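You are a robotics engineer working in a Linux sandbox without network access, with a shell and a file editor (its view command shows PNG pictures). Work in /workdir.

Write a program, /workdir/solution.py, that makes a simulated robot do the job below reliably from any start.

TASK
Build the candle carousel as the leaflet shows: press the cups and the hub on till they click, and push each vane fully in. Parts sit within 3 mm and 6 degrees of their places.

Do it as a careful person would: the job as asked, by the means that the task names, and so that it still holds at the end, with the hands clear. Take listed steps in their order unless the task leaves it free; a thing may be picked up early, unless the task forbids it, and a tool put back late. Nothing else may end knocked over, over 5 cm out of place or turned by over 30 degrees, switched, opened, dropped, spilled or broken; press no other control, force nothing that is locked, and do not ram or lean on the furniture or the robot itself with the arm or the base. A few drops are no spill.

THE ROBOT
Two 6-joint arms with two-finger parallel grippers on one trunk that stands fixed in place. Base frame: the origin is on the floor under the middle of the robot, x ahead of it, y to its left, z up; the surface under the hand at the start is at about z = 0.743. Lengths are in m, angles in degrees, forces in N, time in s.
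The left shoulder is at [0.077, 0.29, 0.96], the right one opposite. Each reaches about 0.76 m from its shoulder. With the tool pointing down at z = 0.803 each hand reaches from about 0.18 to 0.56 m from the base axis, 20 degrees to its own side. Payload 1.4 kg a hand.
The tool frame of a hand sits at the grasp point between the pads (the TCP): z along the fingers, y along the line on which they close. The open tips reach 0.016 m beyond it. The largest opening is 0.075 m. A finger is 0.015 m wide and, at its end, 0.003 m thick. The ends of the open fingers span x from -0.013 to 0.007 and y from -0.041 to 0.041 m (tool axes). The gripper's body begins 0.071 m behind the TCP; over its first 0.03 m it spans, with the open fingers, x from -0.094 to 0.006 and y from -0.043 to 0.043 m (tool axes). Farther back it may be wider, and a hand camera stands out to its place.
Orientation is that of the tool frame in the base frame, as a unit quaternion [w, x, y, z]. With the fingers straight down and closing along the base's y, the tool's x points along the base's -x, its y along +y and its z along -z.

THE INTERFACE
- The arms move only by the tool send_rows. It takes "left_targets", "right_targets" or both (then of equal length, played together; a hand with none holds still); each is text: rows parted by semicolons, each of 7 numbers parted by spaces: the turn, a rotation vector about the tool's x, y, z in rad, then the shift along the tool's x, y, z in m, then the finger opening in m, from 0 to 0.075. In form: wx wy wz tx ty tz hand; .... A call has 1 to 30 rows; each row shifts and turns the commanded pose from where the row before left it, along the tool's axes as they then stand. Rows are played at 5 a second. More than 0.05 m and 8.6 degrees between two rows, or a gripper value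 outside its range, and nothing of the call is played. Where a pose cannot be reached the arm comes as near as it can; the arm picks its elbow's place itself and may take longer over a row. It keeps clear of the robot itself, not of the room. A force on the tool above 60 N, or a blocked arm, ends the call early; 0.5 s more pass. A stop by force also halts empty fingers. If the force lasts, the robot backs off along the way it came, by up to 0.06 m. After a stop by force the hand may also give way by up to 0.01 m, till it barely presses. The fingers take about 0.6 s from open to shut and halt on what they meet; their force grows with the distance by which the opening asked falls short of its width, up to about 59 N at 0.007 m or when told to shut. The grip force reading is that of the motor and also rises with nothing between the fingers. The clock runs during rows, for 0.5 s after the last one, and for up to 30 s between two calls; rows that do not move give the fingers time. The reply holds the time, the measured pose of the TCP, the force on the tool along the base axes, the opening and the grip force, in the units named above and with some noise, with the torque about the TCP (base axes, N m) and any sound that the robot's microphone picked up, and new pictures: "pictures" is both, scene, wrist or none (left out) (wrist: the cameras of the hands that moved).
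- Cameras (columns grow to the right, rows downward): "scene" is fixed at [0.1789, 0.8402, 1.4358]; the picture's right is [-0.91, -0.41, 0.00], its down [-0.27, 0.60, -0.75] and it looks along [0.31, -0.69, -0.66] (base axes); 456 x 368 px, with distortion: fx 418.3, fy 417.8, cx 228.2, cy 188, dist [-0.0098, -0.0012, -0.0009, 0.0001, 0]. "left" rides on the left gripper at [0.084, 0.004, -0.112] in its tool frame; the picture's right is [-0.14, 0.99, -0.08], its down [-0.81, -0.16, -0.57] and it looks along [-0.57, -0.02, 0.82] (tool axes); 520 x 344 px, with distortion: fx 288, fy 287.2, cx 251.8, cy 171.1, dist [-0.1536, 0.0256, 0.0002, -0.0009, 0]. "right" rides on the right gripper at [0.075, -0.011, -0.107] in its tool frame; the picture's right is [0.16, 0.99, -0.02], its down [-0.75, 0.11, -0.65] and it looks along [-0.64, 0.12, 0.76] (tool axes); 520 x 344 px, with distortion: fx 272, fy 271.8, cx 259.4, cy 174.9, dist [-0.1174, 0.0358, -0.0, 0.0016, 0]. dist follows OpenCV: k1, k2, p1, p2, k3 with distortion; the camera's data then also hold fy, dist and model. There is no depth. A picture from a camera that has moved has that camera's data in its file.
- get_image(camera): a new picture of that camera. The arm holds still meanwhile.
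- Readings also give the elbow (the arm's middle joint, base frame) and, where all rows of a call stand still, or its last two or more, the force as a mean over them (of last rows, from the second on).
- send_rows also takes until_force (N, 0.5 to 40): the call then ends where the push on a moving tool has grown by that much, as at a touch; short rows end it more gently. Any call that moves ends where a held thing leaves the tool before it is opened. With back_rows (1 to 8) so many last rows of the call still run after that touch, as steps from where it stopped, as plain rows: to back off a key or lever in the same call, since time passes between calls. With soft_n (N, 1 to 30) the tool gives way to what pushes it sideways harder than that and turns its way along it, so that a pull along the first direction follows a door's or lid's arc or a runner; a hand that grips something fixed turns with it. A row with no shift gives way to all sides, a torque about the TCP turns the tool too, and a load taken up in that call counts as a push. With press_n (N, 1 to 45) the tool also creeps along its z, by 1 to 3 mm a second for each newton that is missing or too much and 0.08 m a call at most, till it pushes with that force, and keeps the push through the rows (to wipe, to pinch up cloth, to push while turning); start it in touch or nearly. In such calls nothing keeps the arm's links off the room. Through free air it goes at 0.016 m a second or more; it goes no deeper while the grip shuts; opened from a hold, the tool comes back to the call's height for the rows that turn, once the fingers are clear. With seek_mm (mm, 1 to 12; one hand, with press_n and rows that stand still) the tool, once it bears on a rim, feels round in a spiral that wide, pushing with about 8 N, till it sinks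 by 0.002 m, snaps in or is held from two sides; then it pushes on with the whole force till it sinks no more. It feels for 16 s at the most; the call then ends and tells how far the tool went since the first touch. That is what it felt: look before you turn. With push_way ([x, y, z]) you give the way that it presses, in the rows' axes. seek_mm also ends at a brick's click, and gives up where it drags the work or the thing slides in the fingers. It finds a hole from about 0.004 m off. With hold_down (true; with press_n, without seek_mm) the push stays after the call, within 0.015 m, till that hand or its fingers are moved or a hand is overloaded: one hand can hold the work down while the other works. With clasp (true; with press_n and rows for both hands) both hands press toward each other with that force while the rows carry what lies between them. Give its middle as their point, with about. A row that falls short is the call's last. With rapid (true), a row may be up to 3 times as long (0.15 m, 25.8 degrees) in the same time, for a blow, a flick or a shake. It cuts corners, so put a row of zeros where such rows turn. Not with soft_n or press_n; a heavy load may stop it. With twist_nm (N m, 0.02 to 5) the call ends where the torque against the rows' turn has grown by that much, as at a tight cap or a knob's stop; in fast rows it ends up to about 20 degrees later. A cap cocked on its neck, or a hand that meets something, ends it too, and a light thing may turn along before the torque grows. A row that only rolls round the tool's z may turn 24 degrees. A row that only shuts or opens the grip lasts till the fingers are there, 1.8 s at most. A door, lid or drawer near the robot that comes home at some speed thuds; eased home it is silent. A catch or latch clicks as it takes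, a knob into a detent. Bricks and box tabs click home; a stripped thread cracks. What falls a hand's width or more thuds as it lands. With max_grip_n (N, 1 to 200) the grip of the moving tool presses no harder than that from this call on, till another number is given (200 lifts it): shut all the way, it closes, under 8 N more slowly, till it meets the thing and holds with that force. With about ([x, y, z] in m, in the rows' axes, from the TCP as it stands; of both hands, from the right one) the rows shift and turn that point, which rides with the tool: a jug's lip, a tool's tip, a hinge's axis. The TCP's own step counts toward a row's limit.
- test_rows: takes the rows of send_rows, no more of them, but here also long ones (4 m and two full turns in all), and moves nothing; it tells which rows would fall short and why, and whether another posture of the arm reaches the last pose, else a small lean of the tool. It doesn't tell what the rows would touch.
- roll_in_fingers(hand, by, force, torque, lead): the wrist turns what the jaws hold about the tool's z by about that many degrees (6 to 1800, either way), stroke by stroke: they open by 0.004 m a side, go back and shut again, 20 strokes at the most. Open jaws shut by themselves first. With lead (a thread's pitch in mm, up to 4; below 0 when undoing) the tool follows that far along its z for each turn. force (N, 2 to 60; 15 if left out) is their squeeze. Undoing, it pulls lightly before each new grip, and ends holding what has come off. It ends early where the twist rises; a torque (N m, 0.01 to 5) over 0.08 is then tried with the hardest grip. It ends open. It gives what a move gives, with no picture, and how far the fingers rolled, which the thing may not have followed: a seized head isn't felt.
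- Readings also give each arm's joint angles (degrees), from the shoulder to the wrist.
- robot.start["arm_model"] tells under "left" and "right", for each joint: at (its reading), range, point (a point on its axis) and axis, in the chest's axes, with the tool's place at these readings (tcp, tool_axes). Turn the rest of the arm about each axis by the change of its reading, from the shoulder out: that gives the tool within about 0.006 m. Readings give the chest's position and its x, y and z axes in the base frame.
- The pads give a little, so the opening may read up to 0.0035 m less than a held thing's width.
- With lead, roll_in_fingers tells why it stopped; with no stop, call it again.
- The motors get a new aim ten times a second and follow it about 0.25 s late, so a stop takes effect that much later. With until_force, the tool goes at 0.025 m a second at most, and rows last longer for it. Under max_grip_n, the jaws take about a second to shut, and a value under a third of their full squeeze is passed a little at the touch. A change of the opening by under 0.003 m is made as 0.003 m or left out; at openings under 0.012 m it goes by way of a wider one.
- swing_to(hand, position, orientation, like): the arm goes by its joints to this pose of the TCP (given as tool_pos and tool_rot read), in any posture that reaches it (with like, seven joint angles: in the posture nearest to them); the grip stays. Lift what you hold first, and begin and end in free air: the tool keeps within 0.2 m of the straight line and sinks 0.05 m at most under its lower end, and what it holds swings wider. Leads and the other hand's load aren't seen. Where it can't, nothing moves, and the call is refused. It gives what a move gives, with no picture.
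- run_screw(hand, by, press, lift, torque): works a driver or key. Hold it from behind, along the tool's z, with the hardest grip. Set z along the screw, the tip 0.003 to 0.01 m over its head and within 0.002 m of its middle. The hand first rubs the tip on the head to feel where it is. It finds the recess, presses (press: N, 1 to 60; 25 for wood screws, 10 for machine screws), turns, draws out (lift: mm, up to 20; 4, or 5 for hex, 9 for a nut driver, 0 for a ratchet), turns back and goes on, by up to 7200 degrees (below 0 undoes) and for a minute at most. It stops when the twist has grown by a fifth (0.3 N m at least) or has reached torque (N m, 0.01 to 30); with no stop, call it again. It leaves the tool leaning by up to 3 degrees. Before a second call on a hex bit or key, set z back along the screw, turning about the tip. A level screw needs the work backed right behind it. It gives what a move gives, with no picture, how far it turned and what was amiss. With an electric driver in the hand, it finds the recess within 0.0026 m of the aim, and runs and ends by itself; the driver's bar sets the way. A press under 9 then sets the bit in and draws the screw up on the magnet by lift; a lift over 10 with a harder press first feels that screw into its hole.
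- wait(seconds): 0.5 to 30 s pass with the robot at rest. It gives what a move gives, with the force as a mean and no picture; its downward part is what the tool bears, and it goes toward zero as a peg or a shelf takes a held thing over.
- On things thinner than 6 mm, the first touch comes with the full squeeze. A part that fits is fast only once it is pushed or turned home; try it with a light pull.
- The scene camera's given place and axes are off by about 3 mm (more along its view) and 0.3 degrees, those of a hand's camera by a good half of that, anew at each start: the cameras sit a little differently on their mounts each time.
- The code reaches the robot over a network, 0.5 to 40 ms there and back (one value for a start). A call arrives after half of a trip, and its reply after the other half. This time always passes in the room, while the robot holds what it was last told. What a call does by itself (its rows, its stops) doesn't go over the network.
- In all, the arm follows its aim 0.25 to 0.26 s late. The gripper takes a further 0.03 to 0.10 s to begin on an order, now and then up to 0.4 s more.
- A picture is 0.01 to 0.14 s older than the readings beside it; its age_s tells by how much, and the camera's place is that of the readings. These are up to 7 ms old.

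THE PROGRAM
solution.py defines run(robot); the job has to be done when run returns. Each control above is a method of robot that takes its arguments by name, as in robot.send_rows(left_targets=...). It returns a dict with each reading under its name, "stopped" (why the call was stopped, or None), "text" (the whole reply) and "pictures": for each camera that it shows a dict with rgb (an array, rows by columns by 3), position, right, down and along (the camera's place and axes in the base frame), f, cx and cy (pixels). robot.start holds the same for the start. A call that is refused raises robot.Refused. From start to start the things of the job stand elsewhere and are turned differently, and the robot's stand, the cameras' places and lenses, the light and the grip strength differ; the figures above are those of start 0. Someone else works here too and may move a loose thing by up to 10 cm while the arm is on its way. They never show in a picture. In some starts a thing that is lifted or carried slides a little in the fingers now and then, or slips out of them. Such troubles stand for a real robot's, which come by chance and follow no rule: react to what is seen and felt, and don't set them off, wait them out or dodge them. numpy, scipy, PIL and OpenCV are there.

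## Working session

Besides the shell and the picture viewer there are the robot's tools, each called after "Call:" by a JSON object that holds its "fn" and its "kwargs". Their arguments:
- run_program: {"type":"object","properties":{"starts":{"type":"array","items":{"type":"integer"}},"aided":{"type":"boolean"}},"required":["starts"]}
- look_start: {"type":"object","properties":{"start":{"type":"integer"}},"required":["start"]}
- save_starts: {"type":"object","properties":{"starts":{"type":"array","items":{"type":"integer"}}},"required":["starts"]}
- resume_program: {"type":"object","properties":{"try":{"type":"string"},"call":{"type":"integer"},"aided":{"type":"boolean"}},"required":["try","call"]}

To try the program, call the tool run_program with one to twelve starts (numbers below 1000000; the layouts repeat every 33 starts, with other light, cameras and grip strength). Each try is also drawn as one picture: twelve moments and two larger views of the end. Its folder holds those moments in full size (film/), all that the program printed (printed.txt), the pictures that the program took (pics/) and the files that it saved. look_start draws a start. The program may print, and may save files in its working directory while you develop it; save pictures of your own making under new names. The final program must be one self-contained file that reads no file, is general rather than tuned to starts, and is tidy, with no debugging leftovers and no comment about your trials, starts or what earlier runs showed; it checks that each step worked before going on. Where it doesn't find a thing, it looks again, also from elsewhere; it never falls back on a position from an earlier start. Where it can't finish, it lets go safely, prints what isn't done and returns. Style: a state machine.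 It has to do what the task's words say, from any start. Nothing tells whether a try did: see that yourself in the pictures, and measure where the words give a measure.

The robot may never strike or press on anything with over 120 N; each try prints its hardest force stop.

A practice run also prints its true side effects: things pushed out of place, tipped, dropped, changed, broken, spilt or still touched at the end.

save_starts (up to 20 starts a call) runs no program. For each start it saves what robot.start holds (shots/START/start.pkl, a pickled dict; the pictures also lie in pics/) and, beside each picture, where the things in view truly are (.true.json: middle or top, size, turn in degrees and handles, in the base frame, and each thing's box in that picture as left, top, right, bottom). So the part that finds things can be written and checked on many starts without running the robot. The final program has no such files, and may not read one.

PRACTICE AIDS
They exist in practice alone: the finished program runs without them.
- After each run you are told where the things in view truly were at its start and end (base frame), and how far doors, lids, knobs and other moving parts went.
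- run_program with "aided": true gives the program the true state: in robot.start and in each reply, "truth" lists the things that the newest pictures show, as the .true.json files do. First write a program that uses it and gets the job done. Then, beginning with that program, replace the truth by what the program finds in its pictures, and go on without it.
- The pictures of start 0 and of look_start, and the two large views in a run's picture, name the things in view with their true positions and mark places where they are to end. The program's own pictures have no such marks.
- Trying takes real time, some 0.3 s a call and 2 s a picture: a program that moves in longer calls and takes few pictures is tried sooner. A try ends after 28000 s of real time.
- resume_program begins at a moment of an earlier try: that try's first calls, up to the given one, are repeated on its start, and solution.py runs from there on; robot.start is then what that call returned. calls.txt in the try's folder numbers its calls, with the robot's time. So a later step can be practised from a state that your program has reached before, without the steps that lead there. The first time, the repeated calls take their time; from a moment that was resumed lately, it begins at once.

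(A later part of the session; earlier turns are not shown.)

```bash
cd /workdir && cat src/h_jobs.py
```

```text
# ---------------------------------------------------------------------------
# Choosing the next job. Costs are rough measures of risk; 1 is about one more grip.
# ---------------------------------------------------------------------------

FULL_SQUEEZE, TAPER_SQUEEZE, LIGHT_SQUEEZE = 200, 15, 5
Job = namedtuple("Job", "manner arm part grip goal")
Prod = namedtuple("Prod", "arm vane start stroke")


class Grip(namedtuple("Grip", "tool width cost squeeze room sink", defaults=[FULL_SQUEEZE, 18 * MM, 0.0])):
    """A way to hold a part. The tool's pose is in the part's frame; from there it may sink onto the support."""

    @property
    def opening(self):
        return self.width + self.room


# For each round part: the fingertips' height and reach past the axis, the width there (all in mm), a cost, and the
# squeeze. Tapered parts shoot out of a hard grip.
GRIP_PLACES = {
    "foot": [(32, 6, 5.4, 0, FULL_SQUEEZE)],
    "cup": [(18.5, 2, 23, 0, FULL_SQUEEZE)],
    "candle": [(26, 7, 18, 0, FULL_SQUEEZE), (48, 3, 18, 0.6, FULL_SQUEEZE)],
    "spindle": [(130, 8, 18, 0, FULL_SQUEEZE)],
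    "fir": [(9, 3, 29, 0, FULL_SQUEEZE), (26.5, 3, 24.2, 1.5, TAPER_SQUEEZE), (39.5, 3, 17, 2.0, TAPER_SQUEEZE)],
    "hub": [(31.5, 3, 22, 0, FULL_SQUEEZE)],
}
PITCHES = np.array([-55, -40, -25, 5, 13, 21, 29, 37, 45, 52, 58, 63, 68]) * DEG
# The height and the width at which a fallen part is taken from any side.
WAISTS = {"cup": (13.5, 36), "candle": (42, 18), "spindle": (110, 18), "fir": (17, 29), "hub": (39, 22)}
SPINS = turn(EZ, np.arange(24) * 15 * DEG)
SHUT_TIPS = np.concatenate([HAND_PIECES[0].skin(MM) * (1, way, 1) for way in (1, -1)])
FINGER_FACES = [((-9, 0, 7), (-24, 0, 19)), ((6.6, 0, 7), (24, 0, -1)), ((-1, 4, 7), (0, 24, 4)), ((-1, -4, 7), (0, -24, 4))]
BACK = pose(-45 * MM * EZ)
HOVER = 32 * MM
HOOK_ROOM = 4.5 * MM
FIRM_PUSH = 46
NEVER = 99.0
REGRIP = 2.5


def corner_grips(scale, yaw):
    """Grips across a vane where it is widest, the hand looking toward the heading yaw."""
    return [Grip(hand_pose(np.array((86 * scale, 0, 3 + 3 * abs(lean))) * MM, yaw, lean) @ pose(np.array((-2.5 - 4 * lean, 0, -16)) * MM),
                 43.5 * scale * MM, 4 * (lean - 8 * DEG) ** 2 - 1.3, room=9 * MM, sink=8 * MM) for lean in np.arange(-16, 33, 8) * DEG]


def grips_of(kind, scale):
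    """The grips with which a part can be fitted."""
    if kind == "vane":
        return corner_grips(scale, np.pi)
    return [Grip(hand_pose(EZ * (height * scale + past * np.cos(pitch) + 4 * abs(np.sin(pitch))) * MM, 0, pitch)
                 @ pose((-3 * MM, 0, (past - 16) * MM)), width * scale * MM, cost + abs(pitch - 30 * DEG) / (100 * DEG), squeeze)
            for height, past, width, cost, squeeze in GRIP_PLACES[kind] for pitch in PITCHES]


def spare_grips(part):
    """Further grips, for moving a part that lies awkwardly."""
    if part.kind == "vane":
        return corner_grips(part.scale, 0)
    height, width = np.multiply(WAISTS[part.kind], part.scale * MM)
    return [Grip(hand_pose(height * EZ, 0, pitch) @ pose((-2 * MM, 0, -12 * MM)), width, REGRIP, room=12 * MM)
            for pitch in np.arange(-180, 180, 8) * DEG if part.fallen and abs(abs(pitch) - tilt_of(part.pose)) < 55 * DEG]


def hooks_of(vane, pull):
    """The ways to set the fingertips behind a vane's long edge, each with the pose into which it turns the vane.

    Both tips side by side set that edge square to the pull; shut and sideways they reach farther.
    """
    side, hooks = -np.sign(vane.pose[:3, 1] @ pull), []
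    edge = pose(np.array((74, 19.4 * side, 0)) * vane.scale * MM, EZ * side * 102.3 * DEG)
    square = pose((vane.pose @ edge)[:3, 3], EZ * heading(-pull))
    for pitch, roll in itertools.product(np.arange(20, 61, 5) * DEG, (0, -90 * DEG, 90 * DEG)):
        tool = hand_pose((0, 14 * MM * side, -6 * MM), 0, pitch, roll) @ pose(-FINGER_TIP[0] + 4.5 * MM * EX * bool(roll))
        points = carry(tool, SHUT_TIPS)
        tool = square @ nudged(tool, (HOOK_ROOM - points[abs(points[:, 2]) < 2 * MM, 0].min()) * EX)
        hooks.append((Grip(inverse(vane.pose) @ tool, 0.0, pitch + abs(roll), room=24 * MM * (not roll)),
                      vane.pose if roll else square @ inverse(edge)))
    return hooks


def prods_of(vane):
    """Poses that set a face of the shut fingers before the outer end of a fitted vane, their costs, and the stroke that pushes it in.

    A drooping vane jams unless its end is lifted on the way.
    """
    seat, run_up = vane.seat, max(vane.seat.way_left(vane), 0) + 9 * MM
    way = 0.5 * EZ - seat.outward
    start = pose(carry(seat.pose, 0.1 * vane.scale * EX) - 3 * MM * EZ - run_up * way, EZ * heading(seat.outward)) @ turn(EY, 4 * DEG)
    rolls, tools = np.arange(-75, 46, 15) * DEG, []
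    for point, normal in FINGER_FACES:
        face, across = pose(np.multiply(point, MM)), unit(np.cross(EZ, normal))
        face[:3, :3] = np.c_[-unit(np.array(normal)), across, unit(np.cross(across, normal))]
        tools.append(start @ turn(EX, -rolls) @ inverse(face))
    return np.concatenate(tools), np.tile((rolls + 0.2) ** 2, len(tools)), (run_up + 7 * MM) * way


def clear_of_each_other(prods):
    (centres, radii), (others, sizes) = (prod.arm.balls_at(prod.arm.calibration.posture(prod.start)[0]) for prod in prods)
    return (length(centres[:, None] - others) - radii[:, None] - sizes).min() > ARM_GAP + 35 * MM


def fewest_touches(vanes, touches):
    """The cheapest choice among touches, each a cost and one or two prods, that serves the vanes as far as they can be reached."""
    if not vanes:
        return 0, []
    cost, rest = fewest_touches(vanes[1:], touches)
    choices = [(cost + 15, rest)]
    for extra, prods in touches:
        served = {prod.vane for prod in prods}
        if vanes[0] in served and served <= set(vanes):
            cost, rest = fewest_touches([vane for vane in vanes if vane not in served], touches)
            choices.append((cost + extra + 3, [prods] + rest))
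    return min(choices, key=lambda choice: choice[0])


def easiest(space, tools, costs, way_out, to_see=None, pressing=False, limit=NEVER):
    """Of tool poses to work in, come to and leave again: the cost and the number of the best."""
    arm = space.arm
    postures, margins = zip(*(arm.calibration.posture(poses) for poses in (tools, tools @ BACK, pose(way_out) @ tools)))
    postures, margin = np.array(postures), np.min(margins, 0)
    costs = costs + (postures[0, :, 4:] ** 2) @ (0.5, 0.1) + np.clip(1 - margin / (10 * DEG), 0, 1) + NEVER * (margin < 1.5 * DEG)
    if pressing:
        costs = costs + (np.maximum(FIRM_PUSH - arm.lasting_push(postures[0]), 0) / 12) ** 2
    least, best = NEVER, 0
    for number in np.argsort(costs):
        if costs[number] >= min(least, limit):
            break
        gap = space.gaps(postures[:, number], 10 * MM).min()
        cost = costs[number] + (10 * MM - gap) / (4 * MM) + NEVER * (gap < 2 * MM)
        if cost < least and to_see is not None:
            cost += space.hidden(to_see, tools[number])
        if pressing and cost < least:
            posture = postures[0, number]
            cost += 3 * (not space.allows(posture - arm.calibration.values[0] + np.outer((10, 22, 34, FIRM_PUSH), arm.bend(posture))))
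        if cost < least:
            least, best = cost, number
    return least, best


def spins_of(kind):
    return SPINS[:1] if kind == "vane" else SPINS


def seating(space, seat, grips, limit=NEVER):
    """The best of the grips for bringing a part onto a seat: cost, grip, and the part's turn on the seat."""
    grips, spins = [grip for grip in grips if grip.cost < NEVER] or grips, spins_of(seat.kind)
    tools = np.concatenate([nudged(seat.pose, 3 * MM * EZ * (not seat.base)) @ spins @ grip.tool for grip in grips])
    cost, number = easiest(space.load(max(grip.opening for grip in grips)), tools,
                           np.repeat([grip.cost for grip in grips], len(spins)), seat.outward * (seat.depth + HOVER),
                           seat.entrance, bool(seat.base) and FITTINGS[seat.kind].clicks, limit)
    return cost, grips[number // len(spins)], spins[number % len(spins)]


def cheapest(options):
    cost, choice = min(options, key=lambda option: option[0], default=(NEVER, None))
    return choice if cost < NEVER else None


class Planner:
    def __init__(self, bench):
        self.bench, self.site, self.whim = bench, None, 0.0

    def varied(self, grips):
        """After setbacks the costs are shaken, so that the same thing is not tried again and again."""
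        return [grip._replace(cost=grip.cost + self.whim * self.bench.random.random()) for grip in grips]

    def pickings(self, arm, part, at=None, without=(), spare=()):
        """Each grip, turned round the part as suits the arm best, with the cost of taking the part that way."""
        space, spins, found = self.bench.space(arm, [part, *without], True), spins_of(part.kind), []
        for grip in self.varied([*grips_of(part.kind, part.scale), *spare]):
            tools = (part.pose if at is None else at) @ spins @ grip.tool
            cost, number = easiest(space.load(grip.opening), tools, grip.cost + 2 * abs(tools[:, 2, 1]), 20 * MM * EZ)
            found.append(grip._replace(tool=spins[number] @ grip.tool, cost=cost))
        return found

    def choose_site(self):
        """Where the foot should stand: near both arms, clear of the vanes, with few parts in its way there."""
        bench, foot = self.bench, self.bench.foot
        small = bench.loose("cup", "candle", "spindle", "fir", "hub")
        sites = np.r_[[foot.place[:2]], grid((0.36, -0.25), (0.7, 0.2), 0.01)]
        paths = np.linspace(foot.place[:2], sites, 12)
        fixed = cKDTree(bench.points([*foot.family(), *small])[:, :2]).query(paths)[0]
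        costs = NEVER * ((bench.inside(sites) < 0.07) | (fixed.min(0) < min(0.125 * bench.scale, fixed[0, 0] - MM)))
        costs += 0.7 * (length(sites - sites[0]) > 0) + length(sites - sites[0])
        costs += sum(self.obstructs(part, paths) for part in small)
        reaches = np.array([length(sites - shoulder(side)[:2]) for side in SIDES])
        costs += (np.maximum(reaches.min(0) - 0.45, 0) / 0.03) ** 2 + ((np.maximum(reaches - 0.52, 0) / 0.06) ** 2).sum(0)
        for vane in bench.loose("vane"):
            costs += (np.maximum(0.3 - length(sites - vane.middle()[:2]), 0) / 0.04) ** 2
        return sites[costs.argmin()]

    def obstructs(self, part, paths):
        """For each path of the foot, whether it comes closer to the part than is safe."""
        gaps = cKDTree(part.skin()[::4, :2]).query(paths)[0] - 0.112 * self.bench.scale
        return gaps.min(0) < np.minimum(10 * MM, gaps[0] - MM)

    def spots(self, part, near):
        """Free places on the table for a part, with costs; those at a handy distance from the given arms are cheap."""
        bench = self.bench
        places, skin = grid((0.26, -0.5), (0.66, 0.5), 0.01), SKINS[part.kind] - SKINS[part.kind].mean(0)
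        radius = length(skin[:, :2 + part.fallen]).max() * part.scale
        room = cKDTree(bench.points([part])[::3, :2]).query(places)[0] - radius
        lane = np.linspace(bench.foot.place[:2], bench.foot.place[:2] if self.site is None else self.site, 12)
        room = np.minimum(room, cKDTree(lane).query(places)[0] - 0.125 * bench.scale - radius)
        costs = np.maximum(0.06 - room, 0) / 0.03 + NEVER * ((room < 0.015) | (bench.inside(places) < min(radius, 0.04)))
        costs += sum((abs(length(places - shoulder(arm.side)[:2]) - 0.42) / 0.12) ** 2 for arm in near)
        for _ in range(8):
            place = places[costs.argmin()]
            if costs.min() < NEVER:
                yield costs.min(), np.array([*place, bench.table])
            costs = costs + NEVER * (length(places - place) < 0.05)

    def berths(self, part, arm, taker):
        """Seats on the table, with costs. A fallen part that cannot be stood up at once is laid crosswise before the taker."""
        tilts = [tilt for tilt in RESTING_TILTS[part.kind] if tilt * DEG < tilt_of(part.pose) + 25 * DEG]
        for (cost, place), (stage, tilt) in itertools.product(self.spots(part, {arm, taker}), enumerate(tilts)):
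            for yaw in (100, 140, 180, 220, 260) if part.kind == "vane" else (100, 260) if tilt else (0,):
                at = pose(place, EZ * (taker.bearing(place) + yaw * DEG)) @ resting_pose(part.kind, tilt * DEG, part.scale)
                yield cost + 2 * REGRIP * stage, Seat(part.kind, None, at)

    def shift(self, part, taker=None):
        """Jobs, with costs, that put the part on a free spot, which the taker reaches if there is one."""
        least = NEVER
        for arm in self.bench.arms:
            grips, space = self.pickings(arm, part, spare=spare_grips(part)), self.bench.space(arm, [part], True)
            for extra, berth in self.berths(part, arm, taker or arm) if min(grip.cost for grip in grips) < NEVER else ():
                cost, grip, _ = seating(space, berth, grips, least - extra)
                if cost + extra < least:
                    spare = spare_grips(part) if tilt_of(berth.pose) > DEG else ()
                    again = min(grip.cost for grip in self.pickings(taker or arm, part, berth.pose, spare=spare))
                    if again < (NEVER if spare else REGRIP - 1):
                        least = min(least, cost + extra + max(again, 0))
                        yield cost + extra + max(again, 0), Job("carry", arm, part, grip, berth)

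    def unblock(self, part):
        """Jobs that take away a neighbour which keeps the hands from the part."""
        for other in self.bench.loose("cup", "candle", "spindle", "fir", "hub"):
            if other is not part and length(other.place - part.place) < 0.25:
                if min(grip.cost for arm in self.bench.arms for grip in self.pickings(arm, part, without=[other])) < NEVER:
                    yield from self.shift(other)

    def slide(self, part, goal, manner="slide", grips=None, arms=None):
        """Jobs that move the part to the goal without lifting it."""
        path, spins = line(part.pose, goal, 0.03), spins_of(part.kind)
        for arm in arms or self.bench.arms:
            start, way = (self.bench.space(arm, without, True) for without in ([part], part.family()))
            for grip in self.varied(grips or grips_of(part.kind, part.scale)):
                tools = path[:, None] @ spins @ grip.tool
                postures, margins = (np.array(column) for column in zip(*map(arm.calibration.posture, tools)))
                costs = grip.cost + postures[-1, :, 4:] ** 2 @ (0.5, 0.1) + NEVER * (margins.min(0) < 3 * DEG)
                costs += NEVER * ~arm.reaches(tools[-1] @ BACK)
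                for number in np.flatnonzero(costs < NEVER):
                    costs[number] += NEVER * (way.load(grip.opening).gaps(postures[1:, number], 6 * MM).min() < 4 * MM)
                cost, number = easiest(start.load(grip.opening), tools[0], costs, 0 * EZ)
                yield cost, Job(manner, arm, part, grip._replace(tool=spins[number] @ grip.tool), goal)

    def spin(self, part, angle):
        """Jobs that turn the part by the angle, or by as much of it as one grip can."""
        angle /= np.ceil(abs(angle) / (91 * DEG))
        for share in (1, 0.5):
            for cost, job in self.slide(part, part.pose @ turn(EZ, share * angle)):
                yield cost / share + 1 / share, job._replace(grip=job.grip._replace(squeeze=LIGHT_SQUEEZE)) if part.seat else job

    def rake(self, vane, arm):
        """Jobs that draw a vane along the rails to where the arm can take it."""
        frame, first, last = self.bench.rails
        toward = np.sign((shoulder(arm.side) - vane.place) @ frame[:3, 1])
        now = carry(inverse(frame), vane.place)[1]
        others = cKDTree(np.concatenate([part.skin()[::3] for part in self.bench.parts if part is not vane]))
        hooks = [(hook, left) for hook, left in hooks_of(vane, toward * frame[:3, 1]) if arm.reaches(vane.pose @ hook.tool)]
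        for distance in np.arange(0.005, toward * ((last if toward > 0 else first) - now) + 0.012, 0.01):
            stroke, again = toward * distance * frame[:3, 1], {}
            for hook, left in hooks:
                end = nudged(left, stroke)
                if (hook.room or 0.02 < distance < 0.06) and others.query(carry(end, SKINS["vane"][::5] * vane.scale))[0].min() > 8 * MM:
                    if hook.room not in again:
                        again[hook.room] = min(REGRIP + 0.5, *(grip.cost for grip in self.pickings(arm, vane, end)))
                    for cost, job in self.slide(vane, nudged(vane.pose, stroke), "rake", [hook], [arm]):
                        yield cost + 2 * again[hook.room] - 2 * distance, job._replace(goal=(stroke, end))

    def touches(self, vanes):
        """The ways to push one of the vanes in with one hand, or two of them with both hands at once, with costs."""
        singles = []
        for arm in self.bench.arms:
            space = self.bench.space(arm, (), True).load(0)
            for vane in vanes:
                tools, costs, stroke = prods_of(vane)
                costs = costs + self.whim * self.bench.random.random(len(costs)) + NEVER * ~arm.reaches(pose(stroke) @ tools)
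                cost, number = easiest(space, tools, costs, 0 * EZ)
                singles += [(cost, Prod(arm, vane, tools[number], stroke))] if cost < NEVER else []
        return [(cost, [prod]) for cost, prod in singles] + [
            (cost + more + 0.5 * one.vane.seat.outward @ two.vane.seat.outward, [one, two])
            for (cost, one), (more, two) in itertools.combinations(singles, 2)
            if one.arm is not two.arm and one.vane is not two.vane and clear_of_each_other([one, two])]

    def prod(self, vanes):
        """The job that pushes these vanes home, or else one that turns them into better reach."""
        hub, options = vanes[0].seat.base, []
        start = hub.pose
        for angle in np.array([0, 15, -15, 30, 90, -90]) * DEG:
            hub.pose = start @ turn(EZ, angle)
            cost, touches = fewest_touches(vanes, self.touches(vanes))
            hub.pose = start
            if touches and all(cost + REGRIP < least for least, _ in options):
                job = cheapest(self.spin(hub, angle)) if angle else Job("prod", None, hub, None, touches)
                options += [(cost + REGRIP * bool(angle), job)] if job else []
        return cheapest(options)

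    def fetch(self, parts, arm):
        """Jobs that bring one of the parts to where the arm can take it well."""
        jobs = [option for part in parts for option in self.shift(part, arm)]
        jobs += [option for part in parts if part.kind == "vane" for option in self.rake(part, arm)]
        return jobs if cheapest(jobs) else [option for part in parts for option in self.unblock(part)]

    def best_turn(self, table, seats, arm, grips, limit):
        """The cost of seating a part with one of the grips, if below the limit, and the turn that the table needs first."""
        start, least, best = table.pose, NEVER, 0
        for angle in np.outer(np.arange(0, 181, 15), (DEG, -DEG)).ravel()[1:None if FITTINGS[seats[0].kind].count > 1 else 2]:
            effort = bool(angle) + abs(angle) / (180 * DEG)
            if effort + min(grip.cost for grip in grips) < min(least, limit) - 0.2:
                table.pose = start @ turn(EZ, angle)
                space = self.bench.space(arm, (), True)
                cost = effort + min(seating(space, seat, grips, min(least, limit) - effort)[0] for seat in seats)
                if cost < min(least, limit) - 0.2:
                    least, best = cost, angle
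        table.pose = start
        return least, best

    def options(self, kind, parts):
        """Costs of the ways to fit one of these parts, each with a function that gives its first job."""
        bench, seats, found, pickings = self.bench, self.bench.free_seats(kind), [], {}
        table = bench.foot if kind == "candle" else seats[0].base
        for arm in bench.arms:
            space, pickings[arm] = bench.space(arm, (), True), [self.pickings(arm, part) for part in parts]
            for (part, grips), seat in itertools.product(zip(parts, pickings[arm]), seats):
                cost, grip, _ = seating(space, seat, grips)
                found.append((cost, lambda job=Job("carry", arm, part, grip, seat): job))
        for arm in bench.arms:
            grips = [min(alike, key=lambda grip: grip.cost) for alike in zip(*pickings[arm])]
            cost, angle = self.best_turn(table, seats, arm, grips, min(cost for cost, _ in found))
            job = cheapest(self.spin(table, angle)) if angle else None
            found += [(cost, lambda job=job: job)] if job else []
        regrip, limit = REGRIP * (1 + min(part.shifts for part in parts)), min(cost for cost, _ in found)
        handy = [grip._replace(cost=max(grip.cost, 0) + regrip) for grip in grips_of(kind, bench.scale)]
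        return found + [(self.best_turn(table, seats, arm, handy, limit)[0], lambda arm=arm: cheapest(self.fetch(parts, arm)))
                        for arm in bench.arms]

    def next_job(self, kind):
        bench, foot = self.bench, self.bench.foot
        if self.site is None:
            self.site = self.choose_site()
        if bench.loose("spindle") and length(self.site - foot.place[:2]) > 15 * MM:
            lane = np.linspace(foot.place[:2], self.site, 12)
            blocking = [part for part in bench.loose("cup", "candle", "spindle", "fir", "hub") if self.obstructs(part, lane)]
            moves = [option for part in blocking for option in self.shift(part)]
            # On its way the foot is turned, so that a gap between the candles will face the nearer arm.
            toward = min((shoulder(side)[:2] - self.site for side in SIDES), key=length)
            angle = wrap(heading(toward) - heading(foot.pose[:3, 0]) - 45 * DEG, 90 * DEG)
            goal = nudged(foot.pose, [*(self.site - foot.place[:2]), 0], EZ * angle)
            job = cheapest(moves if blocking else self.slide(foot, goal))
            if job:
                return job
        self.site = foot.place[:2]
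        groups = [bench.loose(kind)]
        if kind == "vane":
            # The row beside the carousel goes first, before fitted vanes hang over it.
            gaps = [abs((vane.middle() - foot.place) @ bench.rails[0][:3, 0]) for vane in groups[0]]
            groups.insert(0, [vane for vane, gap in zip(groups[0], gaps) if gap < min(gaps) + 0.06])
        plans = (plan for parts in groups for cost, plan in sorted(self.options(kind, parts), key=lambda option: option[0]) if cost < NEVER)
        return next(filter(None, (plan() for plan in plans)), None)
```

```bash
cd /workdir && cat src/g_bench.py src/e_plan.py
```

```text
# ---------------------------------------------------------------------------
# The bench: what is known of the scene, and moving and looking in it.
# ---------------------------------------------------------------------------

REST = np.array([20, -12, 10, 65, 0, 0]) * DEG
TOUR = np.array([(-30, -25, 35, 40, -10, 30), (-35, 5, 5, 70, -5, -10), (-45, 25, -5, 65, 10, 20), (-50, 30, -20, 76, 35, -70),
                 (-35, 5, 20, 65, 20, -70), (-30, -15, 20, 70, 25, -70), (0, -20, 30, 70, -35, -75), (0, 5, 0, 70, -10, 10),
                 (-5, 0, 20, 75, 30, 35), (10, -20, 15, 75, 0, 55), (25, -20, 30, 65, -20, 75), (50, 10, 0, 70, -35, 50),
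                 (40, 0, 5, 76, -25, -15), (30, -10, 45, 20, 10, -45)]) * DEG
GAZE = unit(np.array([-0.33, 0, 0.94]))
USUAL_TABLE = 0.743
TRAVEL_HEIGHT = 0.11


def mirrored(arm, posture):
    return posture * np.where(np.array(JOINT_AXES) == 1, 1, SIDES[arm.side])


def grid(low, high, step):
    return combinations(*(np.arange(a, b + step / 2, step) for a, b in zip(low, high))).T


class Bench:
    def __init__(self, robot):
        self.arms = []
        self.arms += [Arm(robot, side, self.arms) for side in SIDES]
        self.foot, self.parts, self.clutter = None, [], np.zeros((1, 3))
        self.table, self.scale = USUAL_TABLE, None
        self.unseen_height = 0.09
        self.borders, self.rails = None, None
        self.random = np.random.default_rng(0)

    def all(self, kind):
        return [part for part in self.parts if part.kind == kind]

    def loose(self, *kinds):
        return [part for part in self.parts if part.kind in kinds and not part.seat]

    def astray(self):
        return [part for part in self.parts if part.missed > 1]

    def besides(self, part):
        return [thing for thing in self.parts + self.arms if thing is not part]

    def free_seats(self, kind):
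        return [seat for part in self.foot.family() for seat in part.seats if seat.kind == kind and not seat.part]

    def undone(self):
        """How many parts of each kind are still to be fitted, in the leaflet's order."""
        counts = {kind: fitting.count - len(self.all(kind)) + len(self.loose(kind)) for kind, fitting in FITTINGS.items()}
        return {kind: count for kind, count in counts.items() if count}

    def resting(self, without=()):
        return [part for part in self.parts if part not in without and all(part is not arm.held for arm in self.arms)]

    def points(self, without=()):
        return np.concatenate([self.clutter] + [part.skin() for part in self.resting(without)])

    def inside(self, places):
        """How far the places lie within the patch of table over which the kit was spread."""
        return -(places[..., :2] @ self.borders[:, :2].T + self.borders[:, 2]).max(-1)

    def space(self, arm, without=(), alone=False):
        return Space(arm, self.table + self.unseen_height - 3 * MM, self.table + TRAVEL_HEIGHT, self.resting(without),
                     self.clutter, [mirrored(arm.other, REST)] if alone else [arm.other.posture, *arm.other.claims])

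    def go(self, arm, posture):
        arm.trim = np.zeros(6)
        arm.follow(self.space(arm).route(arm.posture, posture))

    def move(self, arm, goal):
        if not arm.reaches(goal, 0):
            raise Setback("a pose is out of reach")
        self.go(arm, arm.calibration.posture(goal)[0])

    def rise(self, arm, height):
        arm.glide(self.space(arm).above(arm.tool, height))

    def rest(self, arm):
        if abs(arm.posture - mirrored(arm, REST)).max() > 3 * DEG:
            self.go(arm, mirrored(arm, REST))

    def showing(self, part, views):
        """Those of the views in which the part should be well seen."""
        return [view for view in views if length(part.middle() - view.eye) < 0.6 and len(outline_of(part, view, self.besides(part))[0]) >= 25]

    def likeness(self, part, views):
        return likeness(part.kind, part.pose, part.scale, views, self.besides(part))

    def look(self, arm):
        """A view from where the arm is. Counts for each loose part how many views in a row have failed to show it."""
        view = arm.look()
        for part in self.resting():
            if not part.seat and self.showing(part, [view]):
                part.missed = part.missed + 1 if self.likeness(part, [view]) < 0.25 else 0
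        return view

    def viewpoints(self, arm, points, apart_from, distance, slope):
        """Poses of the hand for seeing the points from another side than the given views do, the best first."""
        target = points.mean(0)
        yaws, pitches, extras = combinations(np.arange(-90, 91, 15) * DEG, np.arange(0, 61, 10) * DEG, (0, 0.04, 0.09, 0.16, 0.25, 0.36))
        poses = hand_pose(target, arm.bearing(target) + yaws, pitches) @ pose(-arm.lens - np.outer(distance + extras, GAZE))
        sights = poses[:, :3, :3] @ GAZE
        costs = 4 * extras + 0.6 * abs(np.arcsin(-sights[:, 2]) - slope) + 0.05 * abs(yaws)
        costs += np.max([(sights @ unit(target - view.eye)) ** 2 for view in apart_from] or [0], 0)
        space, queue = self.space(arm), sorted((costs[number], number, False) for number in np.flatnonzero(arm.reaches(poses, 4 * DEG)))
        while queue:
            cost, number, checked = heapq.heappop(queue)
            if checked:
                yield poses[number]
            elif space.gap(poses[number]) > 20 * MM:
                hidden = [thing.hides(points, carry(poses[number], arm.lens)) for thing in self.parts + [arm.other]]
                heapq.heappush(queue, (cost + 2 * np.any(hidden, 0).mean(), number, True))

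    def look_at(self, arm, points, apart_from=(), distance=0.25, slope=50 * DEG):
        """A list with a view of the points, or an empty one if the arm can get none."""
        for at in itertools.islice(self.viewpoints(arm, np.atleast_2d(points), apart_from, distance, slope), 0, 30, 10):
            try:
                self.move(arm, at)
            except NoWay:
                continue
            return [self.look(arm)]
        return []

    def tour(self, wander):
        """Views of the whole table from many postures of both arms."""
        views = []
        for arm in self.arms:
            self.rest(arm.other)
            arm.spread()
            for posture in TOUR[::int(SIDES[arm.side])]:
                posture = mirrored(arm, posture) + wander * self.random.uniform(-1, 1, 6) * (1, 0, 0, 0.5, 1, 2)
                if not self.parts or self.space(arm).gaps([posture])[0] > 20 * MM:
                    self.go(arm, posture)
                    views.append(arm.look())
        return views

    def get_bearings(self, overview):
        """Calibrate the arms, find the foot, which tells the table's height and the kit's size, and then the other parts."""
        marks, misfit = calibrate(overview.views, [arm.calibration for arm in self.arms])
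        for self.foot in find_standing("foot", 1, overview, self.table, None, []) if misfit < 2 else ():
            self.parts, self.table, self.scale = [self.foot], self.foot.place[2], self.foot.scale
            for kind in ("spindle", "candle", "fir", "hub", "vane", "cup"):
                floor = self.table + RAIL_HEIGHT * self.scale * (kind == "vane")
                self.parts += find_standing(kind, FITTINGS[kind].count, overview, floor, self.scale, self.parts)
            self.map_surroundings(marks)

    def find_foot(self, overview):
        """Find the foot again, with all that it carries, if it has been moved. Tells whether its place is known."""
        if self.foot in self.astray():
            for found in find_standing("foot", 1, overview, self.table, self.scale, self.resting(self.foot.family())):
                self.foot.pose, self.foot.missed = nudged(self.foot.pose, found.place - self.foot.place), 0
                for part in self.foot.family():
                    follow_turn(part, nearest_views(overview.views, part.place, 4), self.parts)
        return self.foot not in self.astray()

    def nearest_arms(self, place):
        return sorted(self.arms, key=lambda arm: length(place - shoulder(arm.side)) + bool(arm.held))

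    def look_around(self, arm, place, distance, slopes):
        views = []
        self.rest(arm.other)
        arm.spread()
        for slope in slopes:
            views += self.look_at(arm, place, views, distance, slope * DEG)
        return views

    def trace(self, kind, overview):
        """Add a part that has strayed, if the overview and then closer looks show one. Tells whether they did."""
        scene = self.table, self.scale, self.resting(), self.free_seats(kind)
        for guess in find_strayed(kind, overview, *scene)[:2]:
            place = guess.middle()
            views = self.look_around(self.nearest_arms(place)[0], place, 0.2, (65, 40, 40)) + nearest_views(overview.views, place, 3)
            for part in find_strayed(kind, Overview(views, place[:2] - 0.13, place[:2] + 0.13), *scene):
                self.parts.append(part)
                self.note_seat(part, views)
                return True
        return False

    def note_seat(self, part, views):
        """Count a part as fitted if the views show it in a seat."""
        for seat in self.free_seats(part.kind):
            if length(part.place - seat.pose[:3, 3]) < 25 * MM and not FITTINGS[part.kind].clicks:
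                fit({seat.base: freedoms((4, 4, 1), (0, 0, 3))}, views, self.besides(seat.base))
                if length(part.place - seat.pose[:3, 3]) < (14 if part.kind == "vane" else 5) * MM:
                    part.seat, seat.part = seat, part
                    return

    def map_surroundings(self, marks):
        """Note the patch of table in use, the vanes' ribbed rest, and the marks seen on other things."""
        kit = np.concatenate([part.skin()[::3] for part in self.parts])
        self.borders = ConvexHull(kit[:, :2]).equations
        marks = marks[(marks[:, 2] > self.table) & (cKDTree(kit[:, :2]).query(marks[:, :2])[0] > 20 * MM)]
        marks = marks[(cKDTree(marks).query(marks, 3)[0][:, 2] < 40 * MM) & (self.inside(marks) < 0) & (marks[:, 0] > 0.2)]
        clouds = [self.clutter, marks]
        vanes = self.all("vane")
        if vanes:
            frame = pose(self.table * EZ, EZ * heading(np.mean([vane.pose[:3, 0] for vane in vanes], 0)))
            tabs = carry(inverse(frame), [vane.place for vane in vanes])[:, :2]
            low, high = tabs.min(0) - (0.01, 0.04), tabs.max(0) + (0.1 * self.scale + 0.015, 0.04)
            ribs = itertools.product(np.add.outer(tabs[:, 0], RAILS * self.scale).ravel(), np.arange(low[1], high[1], 3 * MM))
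            clouds += [carry(frame, grid([*low, MM], [*high, MM], 10 * MM)), carry(frame, [(x, y, RAIL_HEIGHT) for x, y in ribs])]
            self.rails = frame, tabs[:, 1].min(), tabs[:, 1].max()
        self.clutter = np.concatenate(clouds)

    def confirm(self, part, views, doubt):
        """Refine the part's pose, and make sure that the newest view shows it there."""
        tilt, small = 2 * (tilt_of(part.pose) > 10 * DEG), part.kind in ("cup", "candle", "fir")
        fit({part: freedoms((doubt, doubt, 1.5), (tilt, tilt, max(tilt, 0.7 * doubt * (not small))), 0.025 * small)}, views, self.besides(part))
        part.scale = self.scale
        newest = self.showing(part, views)[-1:]
        if newest and self.likeness(part, newest) < 0.33:
            self.miss(part)
        self.check()

    def miss(self, part):
        (self.foot if part.seat else part).missed = 2

    def unseat(self, part):
        part.seat.part = part.seat = None
        self.miss(part)

    def check(self):
        for part in self.astray():
            raise Setback(f"a {part.kind} is not where it was")


# ---------------------------------------------------------------------------
# Finding free ways for an arm.
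# ---------------------------------------------------------------------------

BODY_SECTIONS = [((-1, -1), (0.125, 0.95)), ((-1, 0.74), (0.175, 0.86))]
ARM_GAP = 22 * MM
ROOMY = 25 * MM


class NoWay(Setback):
    """An arm found no free way, and has not moved."""


class Space:
    """The room that one arm has, with given finger width and load, among things and the other arm."""

    def __init__(self, arm, floor, cruise, parts, clutter, other_postures):
        self.arm, self.floor, self.cruise, self.parts = arm, floor, cruise, parts
        things = np.concatenate([clutter] + [part.skin() for part in parts])
        voxels = np.floor(things / (7 * MM)) @ (1, 1e3, 1e6)
        self.fine, self.coarse = (cKDTree(cloud, balanced_tree=False) for cloud in (things, things[np.unique(voxels, return_index=True)[1]]))
        centres, radii = map(np.concatenate, zip(*map(arm.other.balls_at, other_postures)))
        self.other = [(cKDTree(centres[radii == radius]), radius + ARM_GAP) for radius in set(radii)]
        self.other_box = centres.min(0) - 0.13, centres.max(0) + 0.13
        self.load(max(arm.width, arm.opening), arm.held, arm.hold)

    def load(self, width, part=None, hold=None):
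        self.links, self.centres, self.radii = self.arm.balls(width)
        if part:
            skin = carry(hold, SKINS[part.kind][::len(SKINS[part.kind]) // 250] * part.scale)
            self.links, self.radii = np.r_[self.links, [6] * len(skin)], np.r_[self.radii, [0] * len(skin)]
            self.centres = np.r_[self.centres, skin]
        return self

    def _spread(self, postures):
        """Where the balls are, and how far their centres are from the robot's trunk and the arm's own upper half."""
        links = self.arm.calibration.frames(postures)
        centres = np.empty((len(links), len(self.links), 3))
        for link in np.unique(self.links):
            mine = self.links == link
            centres[:, mine] = self.centres[mine] @ links[:, link, :3, :3].transpose(0, 2, 1) + links[:, None, link, :3, 3]
        upper = (centres - links[:, None, 1, :3, 3]) @ links[:, 1, :3, :3]
        upper[..., 2] -= np.clip(upper[..., 2], 0, LINKS[1, 2])
        own = [length(upper) - 55 * MM] + [length(centres[..., ::2] - centres[..., ::2].clip(*box)) for box in BODY_SECTIONS]
        return centres, np.where(self.links == 6, np.min(own, 0), np.inf)

    def allows(self, aims):
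        """Whether the motors may be aimed at these postures."""
        return joint_margin(aims).min() > 0 and (self._spread(aims)[1] > self.radii).all()

    def gaps(self, postures, enough=ROOMY):
        """How far the arm is from touching anything in each posture, as far as that is less than enough."""
        centres, own = self._spread(postures)
        gaps = np.minimum(centres[..., 2] - self.floor, own)
        thin, close = np.broadcast_to(self.radii < 5 * MM, gaps.shape), (centres == centres.clip(*self.other_box)).all(2)
        checks = [(self.fine, 0, thin, MM), (self.coarse, MM, ~thin, 0.04)] + [(*cloud, close, 0.04) for cloud in self.other]
        for tree, extra, chosen, largest in checks:
            if chosen.any():
                gaps[chosen] = np.minimum(gaps[chosen], tree.query(centres[chosen], distance_upper_bound=enough + extra + largest)[0] - extra)
        return np.minimum((gaps - self.radii).min(1), enough)

    def gap(self, *poses, enough=ROOMY):
        postures, margins = self.arm.calibration.posture(np.array(poses))
        return self.gaps(postures, enough).min() if margins.min() > 2 * DEG else -1.0

    def hidden(self, points, tool):
        """The share of the points that parts hide from the hand's camera."""
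        return np.any([part.hides(points, carry(tool, self.arm.lens)) for part in self.parts], 0).mean()

    def lowness(self, postures):
        """How far the hand or its load is below the height at which it should travel."""
        tools, mine = self.arm.calibration.frames(postures)[:, 6, 2], self.links == 6
        return np.maximum(self.cruise - tools[:, 3] - (tools[:, :3] @ self.centres[mine].T - self.radii[mine]).min(1), 0)

    def above(self, tool, height):
        """A pose of the tool that is up to this much higher, with a free straight way to it."""
        inward, need = unit((shoulder(self.arm.side) - tool[:3, 3]) * (1, 1, 0)), min(self.gap(tool) - MM, 5 * MM)
        for share, back in itertools.product((1, 0.6, 0.3), (0, 0.4, 0.8)):
            higher = nudged(tool, share * height * (EZ + back * inward))
            if self.arm.reaches(higher) and self.gap(*line(tool, higher, 0.012)[1:]) > need:
                return higher
        return tool

    def route(self, start, goal):
        """Postures, one a row, that lead from start to goal; near both, the way may be as narrow and low as it is there."""
        def distance(a, b):
            return length((a - b) * (0.45, 0.45, 0.35, 0.22, 0.17, 0.12))

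        def steps(a, b, stride):
            return np.linspace(a, b, int(distance(a, b) / stride) + 2)[1:]

        def free(a, b):
            postures = steps(a, b, 0.015)
            away = np.c_[distance(postures, start), distance(postures, goal)]
            need = np.minimum((end_gaps + 0.12 * care * away).min(1), ROOMY * care) - 2 * MM
            batches = np.array_split(random.permutation(len(postures)), len(postures) // 8 + 1)
            return ((self.lowness(postures) < np.maximum(end_lows - (care - 0.6) * away, 0).max(1) + 0.02).all()
                    and all((self.gaps(postures[batch]) > need[batch]).all() for batch in batches))

        end_gaps, end_lows, care = self.gaps([start, goal]), self.lowness([start, goal]), 1.0
        random = np.random.default_rng(0)
        trees, way = [[[start]], [[goal]]], [start, goal] if free(start, goal) else None
        for n in range(0 if way else 1500):
            care = max(1 - n / 1000, 0.35)
            mine, theirs = trees[n % 2], trees[1 - n % 2]
            lure = start + (goal - start) * random.random()
            lure[1:3] += ((-10 * DEG, 0) - lure[1:3]) * random.random()
            lure = np.clip(lure + random.normal(0, min(5 + n / 10, 30) * DEG, 6), JOINT_LOW + 8 * DEG, JOINT_HIGH - 8 * DEG)
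            branch = mine[distance(np.array([branch[-1] for branch in mine]), lure).argmin()]
            via = steps(branch[-1], lure, random.uniform(0.03, 0.2))[0]
            if abs(via[1:4].sum() - 60 * DEG) < 90 * DEG and via[2] > -60 * DEG and free(branch[-1], via):
                mine.append(branch + [via])
                rest = theirs[distance(np.array([branch[-1] for branch in theirs]), via).argmin()]
                if free(via, rest[-1]):
                    way = (mine[-1] + rest[::-1])[::-1 if n % 2 else 1]
                    break
        if way is None:
            raise NoWay(f"no free way for the {self.arm.side} arm")
        for i in range(len(way) - 2, 0, -1):
            if free(way[i - 1], way[i + 1]):
                del way[i]
        return np.concatenate([steps(a, b, 0.03) for a, b in zip(way, way[1:])])
```

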